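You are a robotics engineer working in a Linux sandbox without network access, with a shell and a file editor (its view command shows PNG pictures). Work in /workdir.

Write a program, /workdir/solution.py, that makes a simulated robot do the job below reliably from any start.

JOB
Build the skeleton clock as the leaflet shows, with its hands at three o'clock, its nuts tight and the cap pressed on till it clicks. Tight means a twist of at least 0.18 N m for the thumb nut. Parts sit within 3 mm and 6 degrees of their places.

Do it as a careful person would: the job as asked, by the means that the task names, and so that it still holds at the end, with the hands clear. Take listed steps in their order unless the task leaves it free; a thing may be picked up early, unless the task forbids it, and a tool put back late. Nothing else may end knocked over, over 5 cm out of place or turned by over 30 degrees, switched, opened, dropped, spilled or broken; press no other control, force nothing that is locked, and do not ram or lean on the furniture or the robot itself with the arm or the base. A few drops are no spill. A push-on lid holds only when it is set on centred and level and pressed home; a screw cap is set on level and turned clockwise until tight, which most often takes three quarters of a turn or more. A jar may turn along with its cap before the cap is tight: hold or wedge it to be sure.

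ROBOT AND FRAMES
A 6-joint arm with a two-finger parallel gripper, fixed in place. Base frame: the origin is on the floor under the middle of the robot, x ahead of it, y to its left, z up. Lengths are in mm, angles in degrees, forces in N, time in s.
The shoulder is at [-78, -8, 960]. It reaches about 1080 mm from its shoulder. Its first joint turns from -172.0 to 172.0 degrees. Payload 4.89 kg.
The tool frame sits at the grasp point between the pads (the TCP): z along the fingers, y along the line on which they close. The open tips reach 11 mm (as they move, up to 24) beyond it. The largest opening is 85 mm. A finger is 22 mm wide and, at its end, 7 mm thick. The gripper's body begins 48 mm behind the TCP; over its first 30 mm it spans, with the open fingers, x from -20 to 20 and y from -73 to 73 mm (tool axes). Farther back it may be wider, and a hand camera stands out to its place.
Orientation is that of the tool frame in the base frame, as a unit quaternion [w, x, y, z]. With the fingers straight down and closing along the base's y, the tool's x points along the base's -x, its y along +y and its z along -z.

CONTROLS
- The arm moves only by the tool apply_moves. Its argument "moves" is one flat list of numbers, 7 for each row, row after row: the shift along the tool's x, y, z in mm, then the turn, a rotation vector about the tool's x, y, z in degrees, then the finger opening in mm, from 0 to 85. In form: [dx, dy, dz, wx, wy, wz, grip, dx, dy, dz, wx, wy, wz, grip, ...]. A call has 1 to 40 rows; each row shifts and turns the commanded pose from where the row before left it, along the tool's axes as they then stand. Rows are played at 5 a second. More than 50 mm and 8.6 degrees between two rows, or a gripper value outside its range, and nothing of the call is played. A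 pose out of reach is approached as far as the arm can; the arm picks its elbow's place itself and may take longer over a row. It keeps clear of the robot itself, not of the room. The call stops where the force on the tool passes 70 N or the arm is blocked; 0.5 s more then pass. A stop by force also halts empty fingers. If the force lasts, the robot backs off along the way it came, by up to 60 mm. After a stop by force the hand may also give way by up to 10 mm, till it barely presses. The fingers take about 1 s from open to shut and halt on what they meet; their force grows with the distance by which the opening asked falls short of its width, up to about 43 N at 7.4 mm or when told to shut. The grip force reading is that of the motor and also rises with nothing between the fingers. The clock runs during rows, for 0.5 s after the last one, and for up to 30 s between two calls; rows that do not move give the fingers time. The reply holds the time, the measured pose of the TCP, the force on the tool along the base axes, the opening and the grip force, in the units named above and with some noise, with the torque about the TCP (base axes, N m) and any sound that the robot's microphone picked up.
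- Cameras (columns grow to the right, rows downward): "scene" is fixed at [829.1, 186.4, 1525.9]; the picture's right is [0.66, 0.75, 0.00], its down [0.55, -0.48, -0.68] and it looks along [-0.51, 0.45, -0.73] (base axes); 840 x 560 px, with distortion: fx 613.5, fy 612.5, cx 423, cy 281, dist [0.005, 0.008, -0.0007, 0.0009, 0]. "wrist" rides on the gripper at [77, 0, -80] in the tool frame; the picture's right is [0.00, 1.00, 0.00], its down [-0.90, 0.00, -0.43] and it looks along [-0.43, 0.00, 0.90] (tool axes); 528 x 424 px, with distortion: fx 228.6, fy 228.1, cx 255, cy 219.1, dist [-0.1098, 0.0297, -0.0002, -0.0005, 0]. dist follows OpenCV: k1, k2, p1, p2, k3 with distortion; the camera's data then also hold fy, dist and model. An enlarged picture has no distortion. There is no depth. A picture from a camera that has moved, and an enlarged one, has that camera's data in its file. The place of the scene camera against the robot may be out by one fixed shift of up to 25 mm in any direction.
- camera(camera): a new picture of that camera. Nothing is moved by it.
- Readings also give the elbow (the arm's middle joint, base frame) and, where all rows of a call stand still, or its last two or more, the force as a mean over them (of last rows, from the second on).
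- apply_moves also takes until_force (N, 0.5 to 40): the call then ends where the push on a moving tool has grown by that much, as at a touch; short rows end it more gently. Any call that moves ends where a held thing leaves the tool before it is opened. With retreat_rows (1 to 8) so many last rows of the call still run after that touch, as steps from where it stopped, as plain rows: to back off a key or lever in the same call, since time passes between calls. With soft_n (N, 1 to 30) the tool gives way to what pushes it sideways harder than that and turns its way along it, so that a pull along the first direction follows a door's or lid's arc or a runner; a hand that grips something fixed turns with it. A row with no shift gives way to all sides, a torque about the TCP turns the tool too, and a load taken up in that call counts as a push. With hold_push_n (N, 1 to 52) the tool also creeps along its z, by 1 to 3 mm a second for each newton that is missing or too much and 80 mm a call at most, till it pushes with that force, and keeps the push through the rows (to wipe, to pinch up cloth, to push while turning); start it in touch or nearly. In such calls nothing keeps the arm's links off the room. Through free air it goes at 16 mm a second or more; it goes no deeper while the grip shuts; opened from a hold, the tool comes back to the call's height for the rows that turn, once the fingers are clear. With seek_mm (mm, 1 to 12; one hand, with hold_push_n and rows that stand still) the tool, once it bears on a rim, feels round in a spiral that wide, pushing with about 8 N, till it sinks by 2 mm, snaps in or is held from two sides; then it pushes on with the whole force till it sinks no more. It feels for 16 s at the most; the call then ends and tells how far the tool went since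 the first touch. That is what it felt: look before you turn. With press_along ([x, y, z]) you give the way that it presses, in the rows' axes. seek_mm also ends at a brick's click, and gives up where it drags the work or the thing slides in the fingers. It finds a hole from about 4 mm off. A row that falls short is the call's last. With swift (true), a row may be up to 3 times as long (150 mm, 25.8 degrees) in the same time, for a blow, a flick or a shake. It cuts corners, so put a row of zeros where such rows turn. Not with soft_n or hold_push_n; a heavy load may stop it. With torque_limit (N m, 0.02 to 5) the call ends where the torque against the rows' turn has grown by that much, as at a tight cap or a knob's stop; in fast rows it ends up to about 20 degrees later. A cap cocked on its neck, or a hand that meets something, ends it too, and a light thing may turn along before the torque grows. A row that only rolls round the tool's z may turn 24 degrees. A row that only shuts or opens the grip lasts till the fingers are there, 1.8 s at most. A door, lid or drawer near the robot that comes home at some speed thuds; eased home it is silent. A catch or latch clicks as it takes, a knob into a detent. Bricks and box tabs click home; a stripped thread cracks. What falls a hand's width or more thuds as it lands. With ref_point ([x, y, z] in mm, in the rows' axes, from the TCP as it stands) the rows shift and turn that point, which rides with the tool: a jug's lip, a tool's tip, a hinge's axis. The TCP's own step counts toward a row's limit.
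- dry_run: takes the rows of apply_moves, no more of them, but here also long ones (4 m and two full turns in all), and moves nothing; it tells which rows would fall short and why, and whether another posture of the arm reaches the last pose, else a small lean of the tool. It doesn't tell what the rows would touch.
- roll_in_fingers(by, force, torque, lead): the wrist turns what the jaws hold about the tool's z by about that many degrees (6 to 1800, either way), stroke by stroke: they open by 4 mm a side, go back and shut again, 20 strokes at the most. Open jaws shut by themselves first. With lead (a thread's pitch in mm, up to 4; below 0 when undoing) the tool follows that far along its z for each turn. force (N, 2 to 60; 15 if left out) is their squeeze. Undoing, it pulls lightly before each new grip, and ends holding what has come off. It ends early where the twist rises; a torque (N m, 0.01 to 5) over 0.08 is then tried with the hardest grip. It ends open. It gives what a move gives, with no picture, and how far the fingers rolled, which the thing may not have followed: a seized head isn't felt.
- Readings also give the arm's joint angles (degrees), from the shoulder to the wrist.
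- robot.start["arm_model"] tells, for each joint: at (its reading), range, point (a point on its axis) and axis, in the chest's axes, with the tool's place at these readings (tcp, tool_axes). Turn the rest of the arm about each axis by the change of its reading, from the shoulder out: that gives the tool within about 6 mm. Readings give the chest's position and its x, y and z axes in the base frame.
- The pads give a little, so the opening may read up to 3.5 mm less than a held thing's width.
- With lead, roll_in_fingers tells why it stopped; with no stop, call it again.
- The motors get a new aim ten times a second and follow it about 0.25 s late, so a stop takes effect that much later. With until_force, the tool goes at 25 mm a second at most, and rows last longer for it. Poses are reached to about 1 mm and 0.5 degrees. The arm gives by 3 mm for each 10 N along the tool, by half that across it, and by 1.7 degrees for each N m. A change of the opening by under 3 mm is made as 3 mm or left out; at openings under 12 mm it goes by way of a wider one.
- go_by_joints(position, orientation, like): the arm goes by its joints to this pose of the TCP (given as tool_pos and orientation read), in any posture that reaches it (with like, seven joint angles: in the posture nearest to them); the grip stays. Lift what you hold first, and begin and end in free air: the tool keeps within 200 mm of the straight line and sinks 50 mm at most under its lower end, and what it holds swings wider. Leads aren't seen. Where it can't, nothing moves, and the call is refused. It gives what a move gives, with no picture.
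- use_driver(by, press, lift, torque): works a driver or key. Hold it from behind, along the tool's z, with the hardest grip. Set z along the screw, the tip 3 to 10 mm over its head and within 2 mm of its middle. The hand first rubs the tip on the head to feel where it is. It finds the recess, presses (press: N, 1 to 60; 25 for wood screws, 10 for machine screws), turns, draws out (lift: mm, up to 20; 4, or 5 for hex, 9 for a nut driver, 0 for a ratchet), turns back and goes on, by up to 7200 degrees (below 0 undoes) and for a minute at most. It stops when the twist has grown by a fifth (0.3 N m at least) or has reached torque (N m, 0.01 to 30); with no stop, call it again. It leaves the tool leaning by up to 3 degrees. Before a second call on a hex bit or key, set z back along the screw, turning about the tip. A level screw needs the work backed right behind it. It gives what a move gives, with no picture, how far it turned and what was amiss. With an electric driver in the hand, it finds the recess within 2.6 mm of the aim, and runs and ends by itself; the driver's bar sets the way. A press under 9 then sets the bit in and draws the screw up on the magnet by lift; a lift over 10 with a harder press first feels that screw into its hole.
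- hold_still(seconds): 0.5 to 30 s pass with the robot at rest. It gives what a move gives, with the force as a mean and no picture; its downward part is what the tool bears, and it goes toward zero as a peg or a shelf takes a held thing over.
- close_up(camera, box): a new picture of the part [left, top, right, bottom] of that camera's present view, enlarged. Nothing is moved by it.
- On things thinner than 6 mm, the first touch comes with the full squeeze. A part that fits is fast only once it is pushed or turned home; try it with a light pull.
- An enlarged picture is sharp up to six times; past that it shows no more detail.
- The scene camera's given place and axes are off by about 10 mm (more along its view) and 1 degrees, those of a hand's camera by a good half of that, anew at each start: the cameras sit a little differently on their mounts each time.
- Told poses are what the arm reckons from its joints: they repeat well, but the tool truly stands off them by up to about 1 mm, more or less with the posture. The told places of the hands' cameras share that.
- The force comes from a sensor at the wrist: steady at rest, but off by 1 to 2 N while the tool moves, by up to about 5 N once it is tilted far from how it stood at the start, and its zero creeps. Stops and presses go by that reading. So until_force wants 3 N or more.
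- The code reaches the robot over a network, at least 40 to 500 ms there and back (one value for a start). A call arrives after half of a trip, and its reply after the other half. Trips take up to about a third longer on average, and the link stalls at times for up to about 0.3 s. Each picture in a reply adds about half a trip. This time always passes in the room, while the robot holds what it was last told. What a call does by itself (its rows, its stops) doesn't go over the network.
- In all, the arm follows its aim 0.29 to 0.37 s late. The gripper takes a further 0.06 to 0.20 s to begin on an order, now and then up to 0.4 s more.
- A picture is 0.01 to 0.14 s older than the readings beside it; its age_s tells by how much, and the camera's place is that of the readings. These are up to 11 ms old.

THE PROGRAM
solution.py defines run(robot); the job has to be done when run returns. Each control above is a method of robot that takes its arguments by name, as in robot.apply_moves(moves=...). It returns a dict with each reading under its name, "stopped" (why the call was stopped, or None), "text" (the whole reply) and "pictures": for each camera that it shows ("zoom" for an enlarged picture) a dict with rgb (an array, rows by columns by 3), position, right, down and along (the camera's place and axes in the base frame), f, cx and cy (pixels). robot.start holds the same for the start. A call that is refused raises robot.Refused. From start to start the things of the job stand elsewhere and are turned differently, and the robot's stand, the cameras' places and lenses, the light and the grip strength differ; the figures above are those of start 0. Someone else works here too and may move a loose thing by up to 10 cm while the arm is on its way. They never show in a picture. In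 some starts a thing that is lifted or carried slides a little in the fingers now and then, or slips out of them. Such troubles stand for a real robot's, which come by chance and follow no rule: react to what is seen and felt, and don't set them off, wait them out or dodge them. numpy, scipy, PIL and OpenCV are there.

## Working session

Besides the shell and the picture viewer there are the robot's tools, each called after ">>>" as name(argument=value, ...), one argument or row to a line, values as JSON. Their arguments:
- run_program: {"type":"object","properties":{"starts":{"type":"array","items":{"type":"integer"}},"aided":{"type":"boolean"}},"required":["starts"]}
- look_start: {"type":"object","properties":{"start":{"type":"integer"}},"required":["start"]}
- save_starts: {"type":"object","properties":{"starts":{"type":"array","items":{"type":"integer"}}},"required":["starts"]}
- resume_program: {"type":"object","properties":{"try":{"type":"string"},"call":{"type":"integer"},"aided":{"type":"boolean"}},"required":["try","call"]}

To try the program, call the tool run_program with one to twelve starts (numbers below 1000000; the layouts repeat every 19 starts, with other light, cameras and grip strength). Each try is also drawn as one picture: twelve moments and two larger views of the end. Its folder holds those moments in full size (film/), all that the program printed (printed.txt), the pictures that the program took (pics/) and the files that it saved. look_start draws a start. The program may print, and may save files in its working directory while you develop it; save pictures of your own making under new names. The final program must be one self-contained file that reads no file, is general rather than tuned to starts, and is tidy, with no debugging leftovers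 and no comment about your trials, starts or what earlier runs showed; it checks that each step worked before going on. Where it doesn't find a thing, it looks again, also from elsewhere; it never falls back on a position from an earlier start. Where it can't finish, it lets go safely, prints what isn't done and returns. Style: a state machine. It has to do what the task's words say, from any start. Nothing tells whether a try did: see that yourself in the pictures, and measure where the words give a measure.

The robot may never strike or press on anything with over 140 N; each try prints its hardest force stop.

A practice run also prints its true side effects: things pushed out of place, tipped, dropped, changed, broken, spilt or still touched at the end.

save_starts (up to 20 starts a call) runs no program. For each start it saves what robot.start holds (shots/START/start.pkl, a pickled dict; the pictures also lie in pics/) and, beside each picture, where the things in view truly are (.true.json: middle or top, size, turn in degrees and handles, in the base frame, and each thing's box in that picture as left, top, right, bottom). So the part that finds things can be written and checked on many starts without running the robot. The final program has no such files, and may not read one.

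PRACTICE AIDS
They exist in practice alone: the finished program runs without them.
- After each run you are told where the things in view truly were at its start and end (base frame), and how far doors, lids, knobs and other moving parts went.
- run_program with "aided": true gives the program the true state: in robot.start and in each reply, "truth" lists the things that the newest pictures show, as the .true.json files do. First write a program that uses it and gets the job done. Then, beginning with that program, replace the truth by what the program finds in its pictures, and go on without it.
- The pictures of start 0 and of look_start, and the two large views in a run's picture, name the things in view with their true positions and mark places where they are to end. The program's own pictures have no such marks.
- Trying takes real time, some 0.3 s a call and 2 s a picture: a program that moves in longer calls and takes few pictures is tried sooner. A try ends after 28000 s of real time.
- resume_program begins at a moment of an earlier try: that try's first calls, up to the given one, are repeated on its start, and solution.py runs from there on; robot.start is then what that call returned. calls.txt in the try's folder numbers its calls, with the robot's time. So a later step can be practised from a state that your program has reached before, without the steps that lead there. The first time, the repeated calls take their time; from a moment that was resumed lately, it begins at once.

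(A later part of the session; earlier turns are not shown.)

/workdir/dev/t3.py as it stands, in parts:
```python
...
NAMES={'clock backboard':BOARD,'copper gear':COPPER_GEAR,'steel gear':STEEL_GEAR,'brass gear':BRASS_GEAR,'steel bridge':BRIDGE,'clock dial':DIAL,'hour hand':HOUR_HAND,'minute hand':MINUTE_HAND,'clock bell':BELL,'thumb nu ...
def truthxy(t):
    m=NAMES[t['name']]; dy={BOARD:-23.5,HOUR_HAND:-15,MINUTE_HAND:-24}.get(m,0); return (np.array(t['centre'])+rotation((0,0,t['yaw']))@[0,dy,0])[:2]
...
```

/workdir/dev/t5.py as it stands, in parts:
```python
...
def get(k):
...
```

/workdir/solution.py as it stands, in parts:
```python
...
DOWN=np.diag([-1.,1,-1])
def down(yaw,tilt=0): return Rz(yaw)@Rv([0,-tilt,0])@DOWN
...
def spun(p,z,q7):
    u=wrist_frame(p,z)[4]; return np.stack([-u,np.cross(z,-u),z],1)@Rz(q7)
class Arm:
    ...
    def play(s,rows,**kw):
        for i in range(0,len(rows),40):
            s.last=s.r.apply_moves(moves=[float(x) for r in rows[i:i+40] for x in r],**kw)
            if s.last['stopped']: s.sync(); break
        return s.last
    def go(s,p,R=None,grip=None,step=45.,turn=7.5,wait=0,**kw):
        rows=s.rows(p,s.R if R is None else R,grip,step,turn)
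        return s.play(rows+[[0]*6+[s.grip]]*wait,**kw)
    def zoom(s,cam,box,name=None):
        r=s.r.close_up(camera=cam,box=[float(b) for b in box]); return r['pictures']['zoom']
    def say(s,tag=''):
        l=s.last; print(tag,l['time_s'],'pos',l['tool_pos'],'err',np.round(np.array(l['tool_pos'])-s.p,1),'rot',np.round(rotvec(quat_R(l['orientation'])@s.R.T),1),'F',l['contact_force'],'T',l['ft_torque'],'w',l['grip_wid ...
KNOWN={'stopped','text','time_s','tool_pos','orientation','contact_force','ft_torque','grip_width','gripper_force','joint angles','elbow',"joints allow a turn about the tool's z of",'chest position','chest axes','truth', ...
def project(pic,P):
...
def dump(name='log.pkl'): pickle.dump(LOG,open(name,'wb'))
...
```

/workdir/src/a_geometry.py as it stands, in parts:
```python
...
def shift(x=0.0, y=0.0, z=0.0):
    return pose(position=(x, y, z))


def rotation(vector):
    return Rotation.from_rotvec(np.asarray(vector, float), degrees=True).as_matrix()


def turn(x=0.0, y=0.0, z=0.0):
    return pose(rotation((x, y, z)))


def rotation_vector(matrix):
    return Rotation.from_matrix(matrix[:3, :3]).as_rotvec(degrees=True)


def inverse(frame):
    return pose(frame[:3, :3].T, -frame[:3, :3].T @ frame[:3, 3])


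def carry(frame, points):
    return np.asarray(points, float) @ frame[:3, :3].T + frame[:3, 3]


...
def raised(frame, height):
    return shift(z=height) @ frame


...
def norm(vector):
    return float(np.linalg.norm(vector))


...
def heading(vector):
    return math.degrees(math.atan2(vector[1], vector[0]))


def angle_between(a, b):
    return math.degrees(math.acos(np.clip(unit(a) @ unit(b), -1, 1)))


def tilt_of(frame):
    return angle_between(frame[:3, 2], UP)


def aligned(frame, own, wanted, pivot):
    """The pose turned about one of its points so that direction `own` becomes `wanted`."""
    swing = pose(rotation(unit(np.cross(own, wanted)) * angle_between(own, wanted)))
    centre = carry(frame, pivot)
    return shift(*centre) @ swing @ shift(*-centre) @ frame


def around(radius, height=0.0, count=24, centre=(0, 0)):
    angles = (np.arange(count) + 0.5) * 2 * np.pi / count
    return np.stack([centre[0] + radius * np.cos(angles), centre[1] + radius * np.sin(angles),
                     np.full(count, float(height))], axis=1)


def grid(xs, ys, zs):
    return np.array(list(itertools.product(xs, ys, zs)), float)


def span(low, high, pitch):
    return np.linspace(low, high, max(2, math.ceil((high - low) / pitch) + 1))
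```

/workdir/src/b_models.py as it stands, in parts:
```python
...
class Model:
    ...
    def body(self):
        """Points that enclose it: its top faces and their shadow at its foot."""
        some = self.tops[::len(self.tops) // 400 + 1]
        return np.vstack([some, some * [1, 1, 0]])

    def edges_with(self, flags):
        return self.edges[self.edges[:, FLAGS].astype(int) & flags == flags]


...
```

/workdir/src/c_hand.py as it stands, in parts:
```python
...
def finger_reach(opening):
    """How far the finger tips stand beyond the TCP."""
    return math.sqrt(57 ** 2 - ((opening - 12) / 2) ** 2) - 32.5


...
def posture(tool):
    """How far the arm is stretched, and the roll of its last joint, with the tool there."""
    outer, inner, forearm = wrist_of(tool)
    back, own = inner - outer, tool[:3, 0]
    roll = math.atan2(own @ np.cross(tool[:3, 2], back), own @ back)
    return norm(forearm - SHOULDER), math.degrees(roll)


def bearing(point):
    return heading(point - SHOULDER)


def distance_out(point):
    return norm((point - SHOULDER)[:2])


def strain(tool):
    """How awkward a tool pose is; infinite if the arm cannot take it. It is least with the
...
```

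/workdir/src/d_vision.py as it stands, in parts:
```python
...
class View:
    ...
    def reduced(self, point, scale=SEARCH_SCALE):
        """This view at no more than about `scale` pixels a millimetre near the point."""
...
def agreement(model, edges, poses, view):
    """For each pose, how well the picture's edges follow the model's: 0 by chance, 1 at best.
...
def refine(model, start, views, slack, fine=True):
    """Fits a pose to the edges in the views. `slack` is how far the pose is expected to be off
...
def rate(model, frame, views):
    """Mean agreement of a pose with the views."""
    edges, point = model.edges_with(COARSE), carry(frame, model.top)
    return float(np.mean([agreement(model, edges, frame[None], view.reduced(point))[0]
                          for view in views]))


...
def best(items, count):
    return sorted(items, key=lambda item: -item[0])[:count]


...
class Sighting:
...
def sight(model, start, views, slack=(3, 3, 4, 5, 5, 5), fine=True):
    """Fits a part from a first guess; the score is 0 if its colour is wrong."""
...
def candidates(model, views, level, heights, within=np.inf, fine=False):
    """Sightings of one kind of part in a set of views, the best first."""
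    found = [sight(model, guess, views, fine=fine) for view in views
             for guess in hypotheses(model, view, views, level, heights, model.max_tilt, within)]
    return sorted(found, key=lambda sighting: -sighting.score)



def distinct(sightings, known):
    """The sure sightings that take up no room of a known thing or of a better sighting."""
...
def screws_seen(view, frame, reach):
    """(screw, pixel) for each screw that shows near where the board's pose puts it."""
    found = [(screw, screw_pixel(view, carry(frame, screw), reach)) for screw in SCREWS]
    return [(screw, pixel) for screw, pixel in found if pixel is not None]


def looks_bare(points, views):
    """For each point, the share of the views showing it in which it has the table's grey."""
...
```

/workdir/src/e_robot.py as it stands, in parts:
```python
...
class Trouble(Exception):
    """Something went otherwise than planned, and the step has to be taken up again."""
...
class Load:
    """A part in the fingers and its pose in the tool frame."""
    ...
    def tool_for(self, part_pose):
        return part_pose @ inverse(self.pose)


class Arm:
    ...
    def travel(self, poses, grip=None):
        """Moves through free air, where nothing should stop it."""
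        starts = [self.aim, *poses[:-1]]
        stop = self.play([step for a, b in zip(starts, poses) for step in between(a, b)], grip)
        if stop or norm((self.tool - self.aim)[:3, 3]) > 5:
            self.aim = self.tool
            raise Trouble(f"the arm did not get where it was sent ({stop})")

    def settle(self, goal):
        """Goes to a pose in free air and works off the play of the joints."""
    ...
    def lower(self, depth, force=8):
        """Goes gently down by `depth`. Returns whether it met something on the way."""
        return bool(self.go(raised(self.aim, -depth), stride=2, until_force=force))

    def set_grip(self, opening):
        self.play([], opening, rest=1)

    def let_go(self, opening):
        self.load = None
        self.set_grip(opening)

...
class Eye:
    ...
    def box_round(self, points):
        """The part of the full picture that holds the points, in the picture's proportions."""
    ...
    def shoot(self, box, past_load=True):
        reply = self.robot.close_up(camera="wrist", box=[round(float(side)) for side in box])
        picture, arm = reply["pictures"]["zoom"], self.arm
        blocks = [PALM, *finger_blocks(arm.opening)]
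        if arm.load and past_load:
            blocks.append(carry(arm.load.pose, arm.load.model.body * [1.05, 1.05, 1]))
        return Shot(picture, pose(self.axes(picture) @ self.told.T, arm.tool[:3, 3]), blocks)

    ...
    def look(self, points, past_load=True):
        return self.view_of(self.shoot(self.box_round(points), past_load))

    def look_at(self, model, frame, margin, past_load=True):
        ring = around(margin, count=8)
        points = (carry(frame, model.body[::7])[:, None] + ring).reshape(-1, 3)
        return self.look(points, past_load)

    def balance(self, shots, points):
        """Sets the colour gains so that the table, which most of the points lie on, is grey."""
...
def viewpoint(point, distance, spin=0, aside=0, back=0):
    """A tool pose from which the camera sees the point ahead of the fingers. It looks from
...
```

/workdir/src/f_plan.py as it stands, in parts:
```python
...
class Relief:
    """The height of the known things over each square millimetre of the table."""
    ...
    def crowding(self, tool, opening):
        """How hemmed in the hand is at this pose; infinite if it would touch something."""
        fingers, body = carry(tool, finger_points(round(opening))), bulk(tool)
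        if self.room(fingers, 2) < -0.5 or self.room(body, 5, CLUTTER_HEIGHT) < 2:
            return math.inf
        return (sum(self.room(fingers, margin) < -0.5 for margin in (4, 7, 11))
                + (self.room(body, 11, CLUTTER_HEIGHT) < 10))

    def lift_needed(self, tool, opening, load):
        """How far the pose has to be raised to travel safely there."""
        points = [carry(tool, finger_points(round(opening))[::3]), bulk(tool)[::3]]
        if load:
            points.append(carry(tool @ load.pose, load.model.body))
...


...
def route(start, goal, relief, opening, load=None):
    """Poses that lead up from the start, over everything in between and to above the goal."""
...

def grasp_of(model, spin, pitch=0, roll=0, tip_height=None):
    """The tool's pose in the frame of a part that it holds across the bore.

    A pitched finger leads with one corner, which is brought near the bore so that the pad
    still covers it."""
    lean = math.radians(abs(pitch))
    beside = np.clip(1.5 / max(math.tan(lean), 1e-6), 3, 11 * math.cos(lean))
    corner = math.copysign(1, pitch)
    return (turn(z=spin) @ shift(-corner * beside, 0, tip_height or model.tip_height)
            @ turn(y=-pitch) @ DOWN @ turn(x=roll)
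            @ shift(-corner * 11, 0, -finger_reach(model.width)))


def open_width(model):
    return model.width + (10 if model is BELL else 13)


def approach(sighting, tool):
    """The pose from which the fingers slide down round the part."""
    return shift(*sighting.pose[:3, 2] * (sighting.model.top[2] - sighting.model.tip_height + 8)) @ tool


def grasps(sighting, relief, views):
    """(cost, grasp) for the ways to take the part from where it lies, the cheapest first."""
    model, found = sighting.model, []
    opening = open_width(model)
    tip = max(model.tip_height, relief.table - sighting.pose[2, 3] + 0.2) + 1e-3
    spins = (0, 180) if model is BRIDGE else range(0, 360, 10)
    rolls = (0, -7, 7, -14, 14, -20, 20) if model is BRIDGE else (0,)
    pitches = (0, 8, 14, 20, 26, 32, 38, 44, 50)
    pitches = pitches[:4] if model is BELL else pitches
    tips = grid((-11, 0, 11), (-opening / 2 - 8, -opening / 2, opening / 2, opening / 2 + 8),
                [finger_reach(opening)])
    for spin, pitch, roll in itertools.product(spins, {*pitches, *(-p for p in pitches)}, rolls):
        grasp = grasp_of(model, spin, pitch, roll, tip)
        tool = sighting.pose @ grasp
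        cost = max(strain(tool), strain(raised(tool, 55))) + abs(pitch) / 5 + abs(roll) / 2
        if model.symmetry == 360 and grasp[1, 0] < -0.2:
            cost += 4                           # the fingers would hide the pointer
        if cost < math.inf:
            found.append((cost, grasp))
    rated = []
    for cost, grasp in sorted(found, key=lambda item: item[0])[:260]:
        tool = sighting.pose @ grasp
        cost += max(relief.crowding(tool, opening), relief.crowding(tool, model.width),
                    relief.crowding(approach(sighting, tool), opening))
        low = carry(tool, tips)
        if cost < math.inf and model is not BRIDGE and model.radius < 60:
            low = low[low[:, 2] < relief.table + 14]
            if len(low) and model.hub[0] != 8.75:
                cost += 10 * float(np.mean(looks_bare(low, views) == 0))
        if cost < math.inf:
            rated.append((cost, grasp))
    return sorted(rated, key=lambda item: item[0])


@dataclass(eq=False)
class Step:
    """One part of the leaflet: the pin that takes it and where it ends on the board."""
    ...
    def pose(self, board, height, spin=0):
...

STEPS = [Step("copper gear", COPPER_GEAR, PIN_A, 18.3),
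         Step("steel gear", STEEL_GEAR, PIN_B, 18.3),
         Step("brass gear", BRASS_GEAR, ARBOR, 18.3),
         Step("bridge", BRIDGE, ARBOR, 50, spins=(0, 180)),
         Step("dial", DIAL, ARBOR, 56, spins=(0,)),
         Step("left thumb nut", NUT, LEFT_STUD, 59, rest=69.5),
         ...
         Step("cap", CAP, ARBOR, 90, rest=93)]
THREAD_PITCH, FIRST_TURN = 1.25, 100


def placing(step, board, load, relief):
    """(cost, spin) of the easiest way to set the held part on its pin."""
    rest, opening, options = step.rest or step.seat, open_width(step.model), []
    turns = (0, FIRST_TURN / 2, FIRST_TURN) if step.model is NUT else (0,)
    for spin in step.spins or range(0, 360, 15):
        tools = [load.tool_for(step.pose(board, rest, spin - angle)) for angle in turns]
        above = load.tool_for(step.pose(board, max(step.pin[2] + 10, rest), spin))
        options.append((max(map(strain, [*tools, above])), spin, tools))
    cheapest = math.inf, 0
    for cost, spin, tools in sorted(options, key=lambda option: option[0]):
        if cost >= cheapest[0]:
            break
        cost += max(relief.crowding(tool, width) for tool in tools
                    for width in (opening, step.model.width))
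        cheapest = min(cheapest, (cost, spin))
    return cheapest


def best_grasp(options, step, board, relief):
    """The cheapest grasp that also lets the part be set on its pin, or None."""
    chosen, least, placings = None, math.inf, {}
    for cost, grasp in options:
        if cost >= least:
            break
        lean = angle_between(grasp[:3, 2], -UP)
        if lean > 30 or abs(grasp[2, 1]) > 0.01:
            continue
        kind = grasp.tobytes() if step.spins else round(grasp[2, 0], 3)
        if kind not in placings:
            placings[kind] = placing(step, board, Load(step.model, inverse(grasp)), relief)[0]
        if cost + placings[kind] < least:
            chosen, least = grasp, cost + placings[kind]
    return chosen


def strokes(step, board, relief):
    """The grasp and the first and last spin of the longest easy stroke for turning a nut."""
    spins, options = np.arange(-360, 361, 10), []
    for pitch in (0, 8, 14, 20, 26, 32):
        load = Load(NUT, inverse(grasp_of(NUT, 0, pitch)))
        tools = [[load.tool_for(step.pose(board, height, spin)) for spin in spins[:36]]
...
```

```bash
cd /workdir; python3 - <<'E'
p='src/f_plan.py'; s=open(p).read()
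a=s.index("def approach("); b=s.index("@dataclass(eq=False)\nclass Step")
s=s[:a]+'''def approach(sighting, tool):
    """The pose from which the fingers slide down round the part."""
    model = sighting.model
    return shift(*sighting.pose[:3, 2] * (model.top[2] - model.tip_height + 10)) @ tool


def effort(tool, load, relief, opening):
    """The cost of taking or leaving a part at this tool pose, coming straight from above."""
    cost = strain(tool)
    if cost < math.inf:
        cost += max(relief.crowding(tool, opening), relief.crowding(tool, load.model.width))
    if cost < math.inf:
        cost += strain(raised(tool, relief.lift_needed(tool, opening, load))) / 4
    return cost


def grasps(sighting, relief, views):
    """(cost, grasp) for the ways to take the part from where it lies, the cheapest first."""
    model, options = sighting.model, []
    opening = open_width(model)
    tip_height = max(model.tip_height, relief.table + 0.2 - sighting.pose[2, 3])
    spins, rolls = range(0, 360, 12), (0,)
    if model is BRIDGE:
        spins, rolls = (0, 180), (0, -7, 7, -14, 14, -20, 20)
    pitches = [sign * pitch for pitch in (8, 14, 20, 26, 32, 38, 44, 50) for sign in (1, -1)]
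    tips = grid((-11, 0, 11), np.outer((1, -1), (opening / 2, opening / 2 + 8)).ravel(),
                [finger_reach(opening)])
    for spin, pitch, roll in itertools.product(spins, [0, *pitches], rolls):
        grasp = grasp_of(model, spin, pitch, roll, tip_height)
        tool = sighting.pose @ grasp
        cost = effort(tool, Load(model, inverse(grasp)), relief, opening)
        if cost == math.inf or relief.crowding(approach(sighting, tool), opening) == math.inf:
            continue
        cost += abs(pitch) / 5 + abs(roll) / 2
        if model.symmetry == 360 and grasp[1, 0] < -0.2:
            cost += 6                               # the fingers would hide the pointer
        if model.tip_height < 5 and sighting.pose[2, 3] < relief.table + 10:
            cost += 12 * np.mean(looks_bare(carry(tool, tips), views) == 0)
        options.append((cost, grasp))
    return sorted(options, key=lambda option: option[0])


'''+s[b:]
s=s.replace("def grasp_of(model, spin, pitch=0, roll=0, tip_height=None):","def grasp_of(model, spin, pitch, roll, tip_height):").replace("tip_height or model.tip_height)","tip_height)")
a=s.index("def placing(")
s=s[:a]+'''def placing(step, board, load, relief):
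    """(cost, spin) of the easiest way to set the held part on its pin."""
    turns = (0, FIRST_TURN / 2, FIRST_TURN) if step.model is NUT else (0,)
    options = []
    for spin in step.spins or range(0, 360, 12):
        tools = [load.tool_for(step.pose(board, step.rest or step.seat, spin - angle))
                 for angle in turns]
        options.append((max(map(strain, tools)), spin, tools))
    cheapest = math.inf, 0
    for least, spin, tools in sorted(options, key=lambda option: option[0]):
        if least < cheapest[0]:
            cost = max(effort(tool, load, relief, open_width(step.model)) for tool in tools)
            cheapest = min(cheapest, (cost, spin))
    return cheapest


def best_grasp(options, step, board, relief):
    """The cheapest upright grasp that also lets the part be set on its pin, or None."""
    chosen, least, placings = None, math.inf, {}
    for cost, grasp in options:
        if cost < least and tilt_of(grasp @ DOWN) < 30 and abs(grasp[2, 1]) < 0.01:
            kind = grasp.tobytes() if step.spins else round(grasp[2, 0], 2)
            if kind not in placings:
                placings[kind] = placing(step, board, Load(step.model, inverse(grasp)), relief)[0]
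            if cost + placings[kind] < least:
                chosen, least = grasp, cost + placings[kind]
    return chosen


def stroke(step, board, relief):
    """How to hold a nut for turning it, and its spin at the start and the end of a stroke."""
    spins, options = range(0, 720, 10), []
    for pitch in (0, 8, 14, 20, 26, 32):
        load = Load(NUT, inverse(grasp_of(NUT, 0, pitch, 0, NUT.tip_height)))
        free = [strain(load.tool_for(step.pose(board, step.rest + 15, spin))) < 2.2
                and relief.crowding(load.tool_for(step.pose(board, step.seat, spin)),
                                    STROKE_OPENING) < math.inf for spin in spins[:36]]
        for easy, run in itertools.groupby(spins, key=lambda spin: free[spin % 360 // 10]):
            run = list(run)
            length = run[-1] - run[0]
            if easy and length >= 40:
                options.append((min(length, 130) - 3 * pitch + length / 100, load, run[-1], run[0]))
    if not options:
        raise Trouble("there is no room to turn the nut")
    return best(options, 1)[0][1:]


def free_spot(load, near, relief, views):
    """A pose on bare table, well within reach, at which the held part can be put down."""
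    pitch = 5
    axis = np.arange(-450, 451, pitch)
    cells = carry(shift(*near[:2], relief.table), grid(axis, axis, [0]))
    bare = (looks_bare(cells, views) > 0.5) & (relief.height(cells, 4) < relief.table + 0.5)
    bare = cv2.medianBlur(bare.reshape(len(axis), -1).astype(np.uint8), 3)
    bare[[0, -1]], bare[:, [0, -1]] = 0, 0
    space = pitch * cv2.distanceTransform(bare, cv2.DIST_L2, 5)
    options = []
    for spin in range(0, 360, 20):
        foot = carry(turn(z=spin), load.model.body[::5])[:, :2] / pitch
        for index in 3 * np.argwhere(space[::3, ::3] > 30):
            cell = cells[index[0] * len(axis) + index[1]]
            gap = space[tuple(np.clip(np.rint(index + foot).astype(int), 0, len(axis) - 1).T)].min()
            if gap >= 15 and 520 < distance_out(cell) < 860:
                options.append((norm(cell - near) / 150 - min(gap, 40) / 8,
                                pose(rotation((0, 0, spin)), cell)))
    chosen, least = None, math.inf
    for cost, spot in sorted(options, key=lambda option: option[0]):
        tool = raised(load.tool_for(spot), 8)
        if cost < least and cost + strain(tool) < least:
            cost += effort(tool, load, relief, open_width(load.model))
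            if cost < least:
                chosen, least = spot, cost
    if chosen is None:
        raise Trouble("there is no free place on the table")
    return chosen


def fit_in_hand(load, tool, view):
    """Where the held part is in the fingers, or None if the view does not show it there."""
    model, expected = load.model, tool @ load.pose
    limit = 36 if model.symmetry == 72 else 14
    spins = span(-limit, limit, 80 / model.radius) if model.symmetry else [0]
    slides = grid(range(-7, 8), range(-3, 9), range(-16, 17, 4))
    pads = tool @ shift(z=finger_reach(model.width) - 4)
    poses = np.array([pads @ shift(x, 0, z) @ turn(y=pitch) for x, z, pitch in slides])
    poses = poses[:, None] @ (inverse(pads) @ expected) @ np.array([turn(z=a) for a in spins])
    edges = model.edges_with(COARSE)
    scores = agreement(model, edges[::len(edges) // 90 + 1], poses, view.reduced(expected[:3, 3]))
    scores = scores.reshape(len(slides), -1) - (abs(slides) @ [0.006, 0.006, 0.002])[:, None]
    slid = refine(model, poses.reshape(-1, 4, 4)[scores.argmax()], [view], (1, 1, 0.3, 2, 2, 3))
    unmoved = poses[np.abs(slides).sum(1).argmin()][scores.max(0).argmax()]
    unmoved = refine(model, unmoved, [view], (1, 1, 0.01, 0.3, 0.3, 3))
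    scores = [rate(model, frame, [view]) for frame in (unmoved, slid)]
    same = norm((unmoved - expected)[:3, 3]) < 1.2 and scores[0] > scores[1] - 0.08
    if max(scores) < 0.25:
        return None
    return Load(model, inverse(tool) @ (unmoved if same else slid))
'''
s=s.replace("THREAD_PITCH, FIRST_TURN = 1.25, 100","THREAD_PITCH, FIRST_TURN, STROKE_OPENING = 1.25, 100, 35")
open(p,'w').write(s)
E
cat > src/g_machine.py <<'E'


# --------------------------------------------------------------------------- the state machine

BENCH_HEIGHT = 740      # about where a work table is looked for; the board's screws then tell
MAX_SETBACKS = 8        # in one step
SURVEY_BOX = (120, 45, 390, 262)
SURVEY_ROWS = ((490, 0, (-33, -11, 11, 33)), (630, 0, (33, 11, -11, -33)),
               (770, 8, (-34, -17, 0, 17, 34)))            # distance out, lean, bearings
SIDESTEPS = [(0, 0, 0), *around(1.1, count=5), *around(2.2, count=8)]
WIGGLES = (0, 1.2, -1.2, 2.4, -2.4, 3.6, -3.6, 5, -5)


class State(Enum):
    FIND_BOARD = auto()
    CALIBRATE = auto()
    SURVEY = auto()
    LOCATE = auto()
    GRASP = auto()
    SET_ASIDE = auto()
    ALIGN = auto()
    INSERT = auto()
    START_THREAD = auto()
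    RUN_DOWN = auto()
    TIGHTEN = auto()
    RELEASE = auto()
    PRESS = auto()
    VERIFY = auto()
    RECOVER = auto()
    INSPECT = auto()
    GIVE_UP = auto()
    DONE = auto()


class Builder:
    """Each state is the method of its name, which returns the next state."""

    def __init__(self, robot):
        self.robot, self.arm = robot, Arm(robot)
        self.eye = Eye(robot, self.arm)
        scene = robot.start["pictures"]["scene"]
        way = (BENCH_HEIGHT - scene["position"][2]) / scene["along"][2]
        self.work_bearing = bearing(scene["position"] + way * scene["along"])
        self.board, self.calibrated = None, False
        self.fitted = []                # the pose on the board of each part that is done
        self.loose = []                 # sightings of parts that lie about
        self.shots, self.surveys, self.setbacks = [], 0, 0
        self.target, self.close_views, self.hold = None, [], None
        self.spot = None                # where the target is to be put down, if not on the clock
        self.spin = 0                   # the way that the present part faces on the board
        self.threaded = False           # whether the present nut is on its thread

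    def run(self):
        state = State.FIND_BOARD
        while state is not State.DONE:
            try:
                state = getattr(self, state.name.lower())()
            except (Trouble, self.robot.Refused) as trouble:
                print(f"{state.name}: {trouble}")
                self.setbacks += 1
                state = State.RECOVER if self.setbacks <= MAX_SETBACKS else State.GIVE_UP

    # ---- what the states share

    @property
    def step(self):
        return STEPS[len(self.fitted)]

    @property
    def table(self):
        return BENCH_HEIGHT if self.board is None else self.board[2, 3]

    @property
    def pin(self):
        return self.step.pose(self.board, 0)[:3, 3]

    def clock(self):
        return [Sighting(BOARD, self.board)] + [Sighting(step.model, self.board @ place)
                                                for step, place in zip(STEPS, self.fitted)]

    def relief(self):
        """The known things, but for the part in work."""
        if self.board is None:
            return Relief(self.table, [Sighting(CAP, shift(z=self.table))])
        return Relief(self.table, self.clock() + [thing for thing in self.loose if thing.score > 0.5
                                                  and thing is not self.target])

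    def move(self, goal, grip=None):
        """Rises, travels over everything and ends at the goal or as far above it as is safe."""
        arm = self.arm
        opening = arm.opening if grip is None else max(arm.opening, grip)
        poses = route(arm.aim, goal, self.relief(), min(opening, WIDE_OPEN), arm.load)
        if grip not in (None, arm.grip) and norm(poses[0] - arm.aim) > 1:
            arm.travel(poses[:1])
        arm.travel(poses, grip)

    def go_and_look(self, tool):
        self.move(tool, None if self.arm.load else WIDE_OPEN)
        self.arm.play([], rest=1)

    def two_views(self, model, frame, margin):
        views = []
        for aside in (18, -18):
            self.go_and_look(viewpoint(carry(frame, model.top), 230, aside=aside))
            views.append(self.eye.look_at(model, frame, margin))
        return views

    def scan(self):
        """Pictures of the whole work place, taken from somewhere else each time."""
        offset = (0, 9, -9)[self.surveys % 3]
        self.surveys += 1
        self.shots = []
        for out, lean, bearings in SURVEY_ROWS:
            for angle in bearings:
                eye = (shift(*SHOULDER[:2], self.table + 380)
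                       @ turn(z=self.work_bearing + angle + offset) @ shift(out))
                self.go_and_look(eye @ turn(y=-lean) @ DOWN @ shift(*-CAMERA[:3, 3]))
                self.shots.append(self.eye.shoot(SURVEY_BOX))

    def board_shots(self, stations):
        middle = carry(self.board, SCREWS.mean(0))
        shots = []
        for station in stations:
            self.go_and_look(viewpoint(middle, *station))
            shots.append(self.eye.shoot(self.eye.box_round(carry(self.board, SCREWS * [1.3, 1.4, 1]))))
        return shots

    def screws_in(self, views):
        """The board's screws in each of the views, found without trusting its last pose."""
        seen = []
        for view in views:
            found = candidates(BOARD, [view], self.board, (-12, 0, 12), within=140)
            found = max([sight(BOARD, self.board, [view], fine=False), *found],
                        key=lambda sighting: sighting.score)
            if found.score > 0.3:
                seen += [(view, *screw) for screw in screws_seen(view, found.pose, 2.5)]
        return seen

    def track_board(self):
        """Renews the board's pose: from here if it has kept its place, else from closer looks."""
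        view = self.eye.look(carry(self.board, SCREWS * [1.15, 1.2, 1]))
        seen = [(view, *screw) for screw in screws_seen(view, self.board, 2.0)]
        if len(seen) >= 2:
            board, _, misses = fit_board(self.board, seen)
            if misses.max() < 0.6:
                self.board = board
                return
        shots = self.board_shots([(300, 0, 12), (300, 0, -12)])
        seen = self.screws_in([self.eye.view_of(shot) for shot in shots])
        board, _, misses = fit_board(self.board, seen) if len(seen) > 3 else (None, None, [9])
        if np.median(misses) > 0.7:
            raise Trouble("the backboard is not where it was")
        self.board = board

    def height_of_part(self):
        return self.arm.part[2, 3] - self.table

    def turn_nut(self, angle, swing, **options):
        """Turns the tool clockwise about the stud, following the thread. Returns why it stopped."""
        angles = np.linspace(0, angle, math.ceil(abs(angle) / swing) + 1)
        return self.arm.play([raised(spun(self.arm.aim, -a, self.pin), -THREAD_PITCH * max(a, 0) / 360)
                              for a in angles], **options)

    # ---- the states

    def find_board(self):
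        self.scan()
        level, found = shift(z=self.table), []
        for shot in self.shots:
            found += candidates(BOARD, [self.eye.view_of(shot)], level, (-24, -12, 0, 12, 24))
        found = max(found, key=lambda sighting: sighting.score, default=None)
        if not found or found.score < 0.45:
            raise Trouble("the backboard is not seen")
        self.board = pose(rotation((0, 0, heading(found.pose[:3, 0]))), found.pose[:3, 3])
        return State.CALIBRATE

    def calibrate(self):
        """Finds the camera's true place on the gripper from the board's screws."""
        shots = self.board_shots([(260, 0, 0), (260, 50, 22), (250, 100, 0), (300, 50, -12, 20),
                                  (250, 0, -24), (260, -50, -15), (250, -100, 0),
                                  (300, -50, 12, 20), (250, 0, 24)])
        seen = self.screws_in([self.eye.view_of(shot) for shot in shots])
        if len(seen) < 18:
            raise Trouble("too few of the backboard's screws are seen")
        misses = fit_board(self.board, seen, calibrate=True)[2]
        seen = [screw for screw, miss in zip(seen, misses) if miss < 1.2]
        if len(seen) < 0.8 * len(misses):
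            raise Trouble("the views of the backboard do not agree")
        self.board, correction, misses = fit_board(self.board, seen, calibrate=True)
        self.eye.mount, self.calibrated = self.eye.mount @ correction, True
        ring = np.vstack([around(radius, 0, 60, (0, 20)) for radius in (165, 180)])
        self.eye.balance(self.shots, carry(self.board, ring))
        return State.SURVEY

    def survey(self):
        """Finds the parts that are still needed."""
        if not self.shots:
            self.scan()
        views, self.shots = [self.eye.view_of(shot) for shot in self.shots], []
        found = [sighting for model in {step.model for step in STEPS[len(self.fitted):]}
                 for sighting in candidates(model, views, shift(z=self.table), span(0, 21, 3))]
        self.loose, self.overview = distinct(found, self.clock()), views
        return State.LOCATE

    def locate(self):
        """Takes a close look at the next part and chooses how to take it."""
        model = self.step.model
        guess = next((thing for thing in self.loose if thing.model is model), None)
        if not guess:
            raise Trouble(f"the {model.name} is not seen")
        self.target = None
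        self.close_views = views = self.two_views(model, guess.pose, 30)
        self.loose.remove(guess)
        level = shift(*guess.pose[:2, 3], self.table)
        heights = span(0, 21, 3) + max(0, guess.pose[2, 3] - self.table - 18)
        found = [sight(model, guess.pose, views)]
        for rival in {step.model for step in STEPS[len(self.fitted):]}:
            found += candidates(rival, views, level, heights, within=40, fine=rival is model)
        found = [thing for thing in distinct(found, []) if thing.model is model and thing.score > 0.45]
        if not found:
            return State.LOCATE
        self.target = found[0]
        self.loose.insert(0, self.target)
        relief = self.relief()
        options = grasps(self.target, relief, views)
        if not options:
            raise Trouble(f"the {model.name} cannot be taken where it lies")
        self.hold, self.spot = best_grasp(options, self.step, self.board, relief), None
        if self.hold is None:
            self.hold = options[0][1]
            self.spot = free_spot(Load(model, inverse(self.hold)), self.target.top, relief, self.overview)
        return State.GRASP

    def grasp(self):
        arm, target = self.arm, self.target
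        model = target.model
        above = approach(target, target.pose @ self.hold)
        self.move(above, open_width(model))
        arm.go(above, stride=5, until_force=6)
        view = self.eye.look_at(model, target.pose, 5)
        frame = refine(model, target.pose, [*self.close_views, view], (1, 1, 1, 2, 2, 2))
        if rate(model, frame, [view]) < 0.3:
            raise Trouble(f"the {model.name} is no longer where it lay")
        if tilt_of(frame) < 3 and abs(frame[2, 3] - self.table) < 1.2:
            frame = aligned(frame, frame[:3, 2], UP, model.top)
            frame[2, 3] = self.table
        target.pose, tool = frame, frame @ self.hold
        arm.settle(approach(target, tool))
        arm.go(arm.aim @ inverse(approach(target, tool)) @ tool, stride=2.5, until_force=6)
        if norm((arm.tool - tool)[:3, 3]) > 3:
            raise Trouble("the fingers came down on something")
        arm.set_grip(SHUT)
        if abs(arm.opening - (model.width - 1)) > 3:
            raise Trouble(f"the fingers closed to {arm.opening} mm, not on the {model.name}")
        held = inverse(arm.tool) @ frame
        arm.load = Load(model, shift(y=-carry(held, (0, 0, model.tip_height + 3))[1]) @ held)
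        self.loose.remove(target)
        return State.ALIGN if self.spot is None else State.SET_ASIDE

    def set_aside(self):
        """Puts the part down on bare table, to take it again in a better way."""
        arm = self.arm
        model = arm.load.model
        if self.spot is None:
            self.spot = free_spot(arm.load, arm.tool[:3, 3], self.relief(), self.overview)
        self.move(arm.load.tool_for(self.spot))
        arm.load = self.measure_load() or arm.load
        arm.go(arm.load.tool_for(raised(self.spot, 22)), stride=5, until_force=6)
        arm.lower(self.height_of_part() + 4, force=5)
        self.loose.insert(0, Sighting(model, self.spot))
        arm.let_go(open_width(model))
        self.spot = None
        return State.LOCATE

    def measure_load(self):
        arm = self.arm
        view = self.eye.look_at(arm.load.model, arm.part, 10, past_load=False)
        return fit_in_hand(arm.load, view.camera @ inverse(self.eye.mount), view)

    def align(self):
        """Carries the part over its pin, and measures the board and the part once more."""
        arm, step = self.arm, self.step
        for _ in range(4):
            cost, self.spin = placing(step, self.board, arm.load, self.relief())
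            if cost == math.inf:
                break
            self.move(arm.load.tool_for(step.pose(self.board, step.pin[2] + 12, self.spin)))
            self.track_board()
            load = self.measure_load()
            if not load:
                break
            arm.load = load
            hover = load.tool_for(step.pose(self.board, step.pin[2] + 5, self.spin))
            if (norm((hover - arm.tool)[:2, 3]) < 8 and angle_between(hover[:3, 0], arm.tool[:3, 0]) < 12
                    and effort(hover, load, self.relief(), open_width(step.model)) < math.inf):
                arm.settle(raised(hover, max(0, (arm.aim - hover)[2, 3])))
                arm.go(raised(arm.aim, (hover - arm.aim)[2, 3]), stride=5, until_force=6)
                return State.INSERT
        self.setbacks += 1
        return State.SET_ASIDE

    def insert(self):
        """Lowers the part till it is home; where it catches, tries a little to each side."""
        arm, step = self.arm, self.step
        home = step.rest or step.seat
        sidesteps, wiggles = iter(SIDESTEPS[1:]), iter(WIGGLES[1:])
        centred = arm.aim
        while True:
            arm.lower(self.height_of_part() - home + 2.5)
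            height = self.height_of_part()
            if height < home + (2.2 if step.rest else 1.3):
                return State.START_THREAD if step.model is NUT else State.RELEASE
            arm.go(raised(arm.aim, 3))
            centred = raised(centred, (arm.aim - centred)[2, 3])
            if step.model.symmetry and height < step.pin[2] - 3:
                wiggle = next(wiggles, None)
                if wiggle is None:
                    raise Trouble(f"the {step.model.name} catches {height - home:.0f} mm too high")
                centred[:2, 3] += (self.pin - (centred @ arm.load.pose)[:3, 3])[:2] * 0
                arm.go(spun(centred, wiggle, self.pin))
            else:
                sidestep = next(sidesteps, None)
                if sidestep is None:
                    raise Trouble(f"the {step.model.name} does not find its pin")
                arm.go(shift(*sidestep) @ centred)

    def start_thread(self):
        """Turns the nut onto its stud, and tries with a light pull that the thread has caught."""
        arm = self.arm
        arm.go(raised(arm.aim, -1.5))
        self.turn_nut(FIRST_TURN, 6)
        low = arm.tool[2, 3]
        arm.go(raised(arm.aim, 4))
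        if arm.tool[2, 3] > low + 1.5:
            raise Trouble("the thread has not caught")
        arm.go(raised(arm.aim, -2.5))
        arm.let_go(STROKE_OPENING)
        self.threaded = True
        return State.RUN_DOWN

    def run_down(self):
        """Turns the nut, stroke by stroke, till it bears."""
        arm, step = self.arm, self.step
        load, first, last = stroke(step, self.board, self.relief())
        height = step.rest - THREAD_PITCH * FIRST_TURN / 360
        tool = load.tool_for(step.pose(self.board, height, first))
        self.move(tool, STROKE_OPENING)
        arm.settle(raised(tool, 14))
        arm.lower(14)
        for _ in range(math.ceil((step.rest - step.seat + 3) / THREAD_PITCH * 360 / (first - last))):
            begin = arm.aim
            stop = self.turn_nut(first - last, 8, grip=SHUT, torque_limit=0.15)
            turned = -heading((arm.aim @ inverse(begin))[:3, 0]) % 360
            height -= THREAD_PITCH * turned / 360
            self.turn_nut(-turned, 8, grip=STROKE_OPENING)
            if stop and height < step.seat + 2:
                return State.TIGHTEN
        raise Trouble("the nut does not come to bear")

    def tighten(self):
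        for limit in (0.32, 0.27, 0.23):
            begin = self.arm.aim
            stop = self.turn_nut(39, 1.5, grip=SHUT, torque_limit=limit)
            turned = -heading((self.arm.aim @ inverse(begin))[:3, 0]) % 360
            if stop:
                return State.RELEASE
            self.turn_nut(-turned, 8, grip=STROKE_OPENING)
        raise Trouble("the nut does not get tight")

    def release(self):
        arm, model = self.arm, self.step.model
        if arm.load and model.symmetry:
            self.spin = heading((inverse(self.board) @ arm.part)[:3, 0])
        arm.let_go(open_width(model))
        return State.PRESS if model is CAP else State.VERIFY

    def press(self):
        """Presses the cap home with the shut finger tips."""
        arm, step = self.arm, self.step
        tips = shift(z=-finger_reach(SHUT))
        top = step.pose(self.board, step.rest + 15)
        tool = min((top @ turn(z=spin) @ turn(y=-pitch) @ DOWN @ tips
                    for spin in range(0, 360, 15) for pitch in (0, 6, 12)),
                   key=lambda tool: strain(raised(tool, 20)) + tilt_of(tool @ DOWN))
        self.move(raised(tool, 20))
        arm.set_grip(SHUT)
        arm.settle(raised(tool, 7))
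        arm.lower(12, force=3)
        touch = arm.tool[2, 3]
        for _ in range(20):
            arm.go(raised(arm.aim, -2), rest=1)
            if arm.force[2] > 55:
                break
        arm.go(raised(tool, 20), stride=10)
        return State.VERIFY

    def verify(self):
        """Looks whether the part sits in its place."""
        step = self.step
        model = step.model
        views = self.two_views(model, step.pose(self.board, step.seat, self.spin), 8)
        self.track_board()
        found = sight(model, step.pose(self.board, step.seat, self.spin), views, (1, 1, 2, 2, 2, 3))
        place = inverse(self.board) @ found.pose
        self.checked = found, place
        self.fitted.append(step.pose(np.eye(4), step.seat, self.spin))
        self.setbacks, self.threaded, self.target = 0, False, None
        print(f"done: {step.name}")
        return State.LOCATE if len(self.fitted) < len(STEPS) else State.INSPECT

    def recover(self):
        arm = self.arm
        if not self.calibrated:
            self.board = None
            return State.FIND_BOARD
        if arm.load:
            return State.ALIGN
        if self.target and arm.grip == SHUT:
            arm.set_grip(open_width(self.target.model))
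        self.target = None
        return State.SURVEY

    def inspect(self):
        self.move(viewpoint(self.board[:3, 3], 380), WIDE_OPEN)
        return State.DONE

    def give_up(self):
        print("not done:", ", ".join(step.name for step in STEPS[len(self.fitted):]))
        return State.DONE


def run(robot):
    Builder(robot).run()
E
cat > dev/hooks.py <<'E'


# ======== dev hooks (never in the final file)
import sys, pickle, time, traceback, builtins
np.set_printoptions(suppress=True, linewidth=200, precision=2)
LOG = []; NOTES = open('notes.txt', 'w'); CUR = {'state': '', 't': 0, 'truth': None}
def note(*a):
    builtins.print(f"{CUR['t']:7.1f} {CUR['state'][:8]:8}", *a, file=NOTES, flush=True)
def print(*a):
    note('>>', *a)
    if not str(a[0]).startswith('done'): builtins.print(f"{CUR['t']:.0f}", *[str(x)[:110] for x in a], flush=True)
def txt(T): return f"{T[:3,3].round(2)} tilt {tilt_of(T):.1f} yaw {heading(T[:3,0]):.1f}"
KNOWN = {'stopped','text','time_s','tool_pos','orientation','contact_force','ft_torque','grip_width','gripper_force','joint angles','elbow',"joints allow a turn about the tool's z of",'chest position','chest axes','truth','pictures','arm_model','mean force'}
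_read = Arm.read
def read(self, reply):
    _read(self, reply); CUR['t'] = reply['time_s']
    extra = {k: v for k, v in reply.items() if k not in KNOWN and not k.startswith('stopped in')}
    if reply['stopped'] or extra or CUR['state'] in VERBOSE:
        b = CUR.get('b'); part = ''
        if self.load and b and b.board is not None and len(b.fitted) < len(STEPS):
            part = 'part ' + txt(inverse(b.step.pose(b.board, 0)) @ self.part)
        note('   z %.1f' % (self.tool[2,3] - (b.table if b else 740)), 'F', self.force, 'Tz', self.torque[2], 'w', self.opening, part, str(reply['stopped'] or '')[:70], extra or '')
Arm.read = read
VERBOSE = {'insert', 'start_thread', 'run_down', 'tighten', 'press', 'grasp'}
_view = Eye.view_of
def view_of(self, shot):
    v = _view(self, shot)
    if not hasattr(shot, 'n'):
        shot.n = len(LOG); LOG.append(dict(state=CUR['state'], t=CUR['t'], step=len(CUR['b'].fitted), jpg=cv2.imencode('.png', shot.picture['rgb'])[1], f=v.focal, c=v.centre, tool=shot.tool, blocks=shot.blocks, mount=self.mount, gain=self.gain))
    v.n = shot.n; LOG[shot.n].update(mount=self.mount, gain=self.gain)
    return v
Eye.view_of = view_of
def wrap_state(name):
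    f = getattr(Builder, name)
    def g(self):
        CUR['state'] = name; CUR['b'] = self; t0 = time.time(); note('--', self.step.name if len(self.fitted) < len(STEPS) else '', 'pic', len(LOG))
        out = f(self)
        if name == 'calibrate': note('mount', self.eye.mount[:3,3], rotation_vector(inverse(CAMERA) @ self.eye.mount), 'board', txt(self.board), 'gain', self.eye.gain)
        if name == 'survey':
            for s in self.loose: note('  ', s.model.name, txt(s.pose), '%.2f' % s.score)
        if name == 'locate' and self.target: note('  ', self.target.model.name, txt(self.target.pose), '%.2f' % self.target.score, 'lean %.0f' % tilt_of(self.hold @ DOWN), 'posture', np.round(posture(self.target.pose @ self.hold)), 'spot', None if self.spot is None else txt(self.spot))
        if name == 'grasp': note('  target', txt(self.target.pose))
        if name == 'verify' and hasattr(self, 'checked'): note('  seen', txt(self.checked[1]), '%.2f' % self.checked[0].score)
        return out
    setattr(Builder, name, g)
for _s in State:
    if _s is not State.DONE: wrap_state(_s.name.lower())
_fb = fit_board
def fit_board(guess, seen, calibrate=False):
    out = _fb(guess, seen, calibrate); d = inverse(guess) @ out[0]
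    note('  board n', len(seen), 'moved', d[:3,3], '%.2f' % heading(d[:3,0]), 'miss %.2f max %.2f' % (np.median(out[2]), out[2].max())); return out
_fh = fit_in_hand
def fit_in_hand(load, tool, view):
    out = _fh(load, tool, view); LOG[view.n].update(model=load.model.name, before=load.pose, after=out and out.pose)
    note('  in hand pic', view.n, out and ('d %s rot %s score %.2f' % ((out.pose - load.pose)[:3,3], rotation_vector(out.pose @ inverse(load.pose)), rate(load.model, tool @ out.pose, [view])))); return out
def run(robot):
    t0 = time.time()
    try:
        if ONLY: STEPS[:] = [STEPS[i] for i in ONLY]
        b = Builder(robot); b.run()
        builtins.print('end %.0f s, real %.0f s, %d pics, steps %d' % (CUR['t'], time.time() - t0, len(LOG), len(b.fitted)), flush=True)
    except Exception:
        builtins.print(traceback.format_exc()[-900:], flush=True)
    pickle.dump(LOG, open('views.pkl', 'wb'))
ONLY = None
E
cat > build.sh <<'E'
#!/bin/bash
# build.sh [final | python line for the hooks]
cd /workdir
if [ "$1" = final ]; then cat src/*.py > solution.py; else cat src/*.py dev/hooks.py > solution.py; echo "$1" >> solution.py; fi
python3 -c "import runpy,os,shutil; os.chdir('/tmp'); runpy.run_path('/workdir/solution.py')" && wc -l solution.py
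E
chmod +x build.sh; ./build.sh; python3 -m pyflakes solution.py 2>&1 | head
```

```text
1744 solution.py
python3.13: No module named pyflakes
```

```bash
cd /workdir/dev; cat > t9.py <<'E'
from t5 import *
M={m.name:m for m in NAMES.values()}
def plan(k):
    V,TR=get(k); acc=[Sighting(M[n],T,s) for n,T,s in pickle.load(open(f'/tmp/acc{k}.pkl','rb'))]
    acc=[a for a in acc if min(norm(a.pose[:2,3]-truthxy(t)) for t in TR if NAMES[t['name']] is a.model)<13 and a.pose[2,3]<760]
    B=[a for a in acc if a.model is BOARD][0].pose; B=pose(rotation((0,0,heading(B[:3,0]))),B[:3,3]); table=B[2,3]
    loose=[a for a in acc if a.model is not BOARD]; clock=[Sighting(BOARD,B)]; out=[f'{k}']; t0=time.time()
    for st in STEPS:
        tg=next((a for a in loose if a.model is st.model),None); s=st.name[:4]
        if tg:
            loose.remove(tg); tg.pose[2,3]=max(tg.pose[2,3],table); R=Relief(table,clock+loose); op=grasps(tg,R,V)
            if not op: s+=' NOGRASP'
            else:
                g=best_grasp(op,st,B,R)
                if g is None:
                    g=op[0][1]
                    try: sp=free_spot(Load(st.model,inverse(g)),tg.top,R,V); s+=f' STAGE{sp[:2,3].round()}'
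                    except Trouble: s+=' NOSPOT'
                c=[c for c,x in op if x is g][0]; pc=placing(st,B,Load(st.model,inverse(g)),R)[0]
                if tilt_of(g@DOWN)>1 or c>2 or pc>2: s+=f' L{tilt_of(g@DOWN):.0f} q{posture(tg.pose@g)[1]:.0f} c{c:.0f}/{pc:.0f}'
        else: s+=' -'
        if st.model is NUT:
            try: l,a,b=stroke(st,B,Relief(table,clock)); s+=f' s{a-b}/{tilt_of(l.pose@DOWN):.0f}'
            except Trouble: s+=' NOSTROKE'
        clock.append(Sighting(st.model,st.pose(B,st.seat,(st.spins or (0,))[0])))
        if len(s)>4: out.append(s)
    return ' | '.join(out)+f' {time.time()-t0:.0f}s'
if __name__=='__main__':
    from multiprocessing import Pool
    cv2.setNumThreads(1)
    with Pool(2) as p:
        for s in p.imap(plan,[int(a) for a in sys.argv[1:]] or range(19)): print(s,flush=True)
E
export OMP_NUM_THREADS=1 OPENBLAS_NUM_THREADS=1; time python3 t9.py
```

```text
0 | copp L0 q2 c0/3 | stee L0 q3 c0/2 | bras L0 q-5 c0/2 | brid STAGE[543. 686.] L14 q70 c7/inf | dial L0 q29 c0/6 | left s230/0 | righ s230/0 | bell - s230/0 | hour L0 q65 c0/3 | minu L0 q-89 c1/3 | cap L0 q2 c0/2 10s
1 | copp L0 q-4 c0/3 | stee L0 q4 c0/2 | bras L26 q-3 c5/2 | brid L0 q42 c0/3 | dial L8 q11 c2/2 | left s240/0 | righ s240/0 | bell s240/0 | hour L0 q-69 c0/2 | minu NOGRASP | cap L0 q5 c0/2 9s
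2 | copp L0 q1 c0/3 | stee L0 q-1 c0/2 | bras L0 q-2 c0/2 | brid L0 q29 c0/3 | left s240/0 | righ s230/0 | bell s230/0 | hour L0 q20 c0/3 | minu L0 q-93 c1/2 | cap L0 q6 c0/2 10s
3 | copp L0 q-4 c0/3 | stee L0 q-4 c0/2 | bras L0 q5 c0/2 | brid L0 q25 c0/3 | dial NOSPOT L44 q-20 c10/2 | left s240/0 | righ s240/0 | bell L8 q-4 c2/0 | bell s240/0 | hour L0 q115 c2/5 | minu L0 q-44 c0/5 | cap L0 q-6 c0/2 9s
4 | copp L0 q3 c0/2 | stee L0 q-4 c0/2 | bras L0 q0 c0/2 | brid L0 q47 c0/3 | dial L26 q-21 c5/2 | left L20 q4 c4/1 s110/20 | righ s240/0 | bell L8 q5 c2/0 | bell L8 q5 c2/0 s160/8 | hour L0 q102 c1/2 | minu L0 q-31 c0/2 | cap L0 q-6 c0/2 9s
5 | copp L0 q5 c0/2 | stee L0 q5 c0/2 | bras - | brid L0 q12 c0/3 | dial L26 q31 c7/2 | left s230/0 | righ s230/0 | bell s230/0 | hour L0 q19 c0/2 | minu L0 q60 c0/2 | cap L0 q5 c0/2 9s
6 | copp NOGRASP | stee L0 q-3 c0/2 | bras L0 q2 c0/2 | brid L0 q35 c0/3 | dial NOSPOT L38 q16 c10/inf | left L8 q2 c2/0 s150/8 | righ s230/0 | bell s220/0 | hour L0 q80 c1/2 | minu NOGRASP | cap L0 q-5 c0/2 9s
7 | copp L0 q-2 c0/3 | stee L0 q-38 c0/2 | bras L0 q1 c0/2 | brid L0 q56 c0/3 | dial L8 q-29 c2/2 | left s240/0 | righ s240/0 | bell s230/0 | hour L0 q-96 c1/2 | minu L0 q-71 c0/2 | cap L0 q-5 c0/2 10s
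8 | copp L0 q62 c0/3 | stee L8 q-7 c3/2 | bras L0 q-2 c0/2 | brid L0 q48 c0/3 | dial NOSPOT L32 q-22 c9/4 | left s230/0 | righ s230/0 | bell s190/0 | hour NOGRASP | minu L0 q42 c1/3 | cap L0 q-3 c0/2 8s
9 | copp L0 q-2 c0/3 | stee L0 q1 c0/2 | bras L0 q-1 c0/2 | brid L0 q51 c0/3 | dial L26 q9 c11/2 | left s230/0 | righ s230/0 | bell s230/0 | hour L0 q-121 c3/2 | minu NOGRASP | cap L0 q3 c0/2 10s
10 | copp L0 q1 c0/3 | stee L0 q3 c0/2 | bras L0 q41 c0/2 | brid L8 q30 c2/2 | dial STAGE[710. 284.] L32 q-13 c8/inf | left s230/0 | righ s230/0 | bell L14 q-4 c3/1 | bell L20 q1 c4/1 s100/20 | hour L0 q99 c1/3 | minu L0 q-55 c0/2 | cap L0 q-4 c0/2 10s
11 | copp L0 q-5 c0/3 | stee L0 q1 c0/2 | bras L0 q4 c0/2 | brid L0 q42 c0/3 | dial L20 q-2 c10/2 | left s230/0 | righ s230/0 | bell s210/0 | hour L0 q37 c0/2 | minu L0 q84 c1/2 | cap L0 q0 c0/2 10s
12 | copp L0 q-4 c0/3 | stee L0 q-6 c0/2 | bras L0 q-2 c0/2 | brid L0 q35 c0/3 | dial NOSPOT L38 q-18 c8/2 | left s240/0 | righ s240/0 | bell - | bell L8 q5 c2/1 s130/8 | hour NOGRASP | minu L0 q-31 c1/4 | cap L0 q-5 c0/2 10s
13 | copp L0 q5 c0/3 | stee L8 q-2 c2/2 | bras L8 q0 c2/2 | brid L20 q36 c5/2 | dial L0 q-23 c9/2 | left s230/0 | righ L26 q6 c5/0 s230/0 | bell L0 q-49 c5/1 s210/0 | hour L0 q-64 c0/2 | minu L0 q9 c0/6 | cap L0 q2 c0/2 9s
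14 | copp L0 q5 c0/2 | stee L0 q-4 c0/2 | bras L0 q-3 c0/2 | brid L0 q16 c0/2 | dial L26 q-23 c6/6 | left s230/0 | righ s230/0 | bell s230/0 | hour L0 q47 c0/2 | minu L0 q12 c0/2 | cap L0 q5 c0/2 12s
15 | copp L0 q-1 c0/3 | stee L0 q-5 c0/2 | bras L0 q0 c0/2 | brid L0 q20 c0/3 | dial L20 q-25 c10/3 | left s240/0 | righ s240/0 | bell s230/0 | hour L0 q-45 c3/2 | minu L0 q-58 c0/5 | cap L0 q5 c0/2 12s
16 | copp L0 q-4 c0/3 | stee L0 q4 c0/2 | bras L0 q-4 c0/2 | brid L0 q70 c0/3 | dial L8 q16 c2/2 | left s230/0 | righ s230/0 | bell s230/0 | hour L0 q100 c1/3 | minu L0 q-32 c0/5 | cap L0 q-3 c0/2 12s
17 | copp L8 q-9 c2/3 | stee L8 q-3 c2/3 | bras L0 q5 c0/2 | brid L0 q46 c0/3 | dial STAGE[270. 623.] L26 q-8 c6/inf | left L8 q2 c2/1 s130/14 | righ s240/0 | bell s240/0 | hour L0 q-90 c1/2 | minu L0 q69 c0/2 | cap L0 q-1 c0/2 14s
18 | copp L0 q1 c0/3 | stee L0 q-5 c0/2 | bras L0 q-3 c0/2 | brid L0 q30 c0/3 | dial NOGRASP | left s240/0 | righ s240/0 | bell - | bell s240/0 | hour L0 q76 c2/3 | minu L0 q-2 c0/6 | cap L0 q2 c0/2 14s
real	1m44.587s
user	3m2.428s
sys	0m0.439s
```

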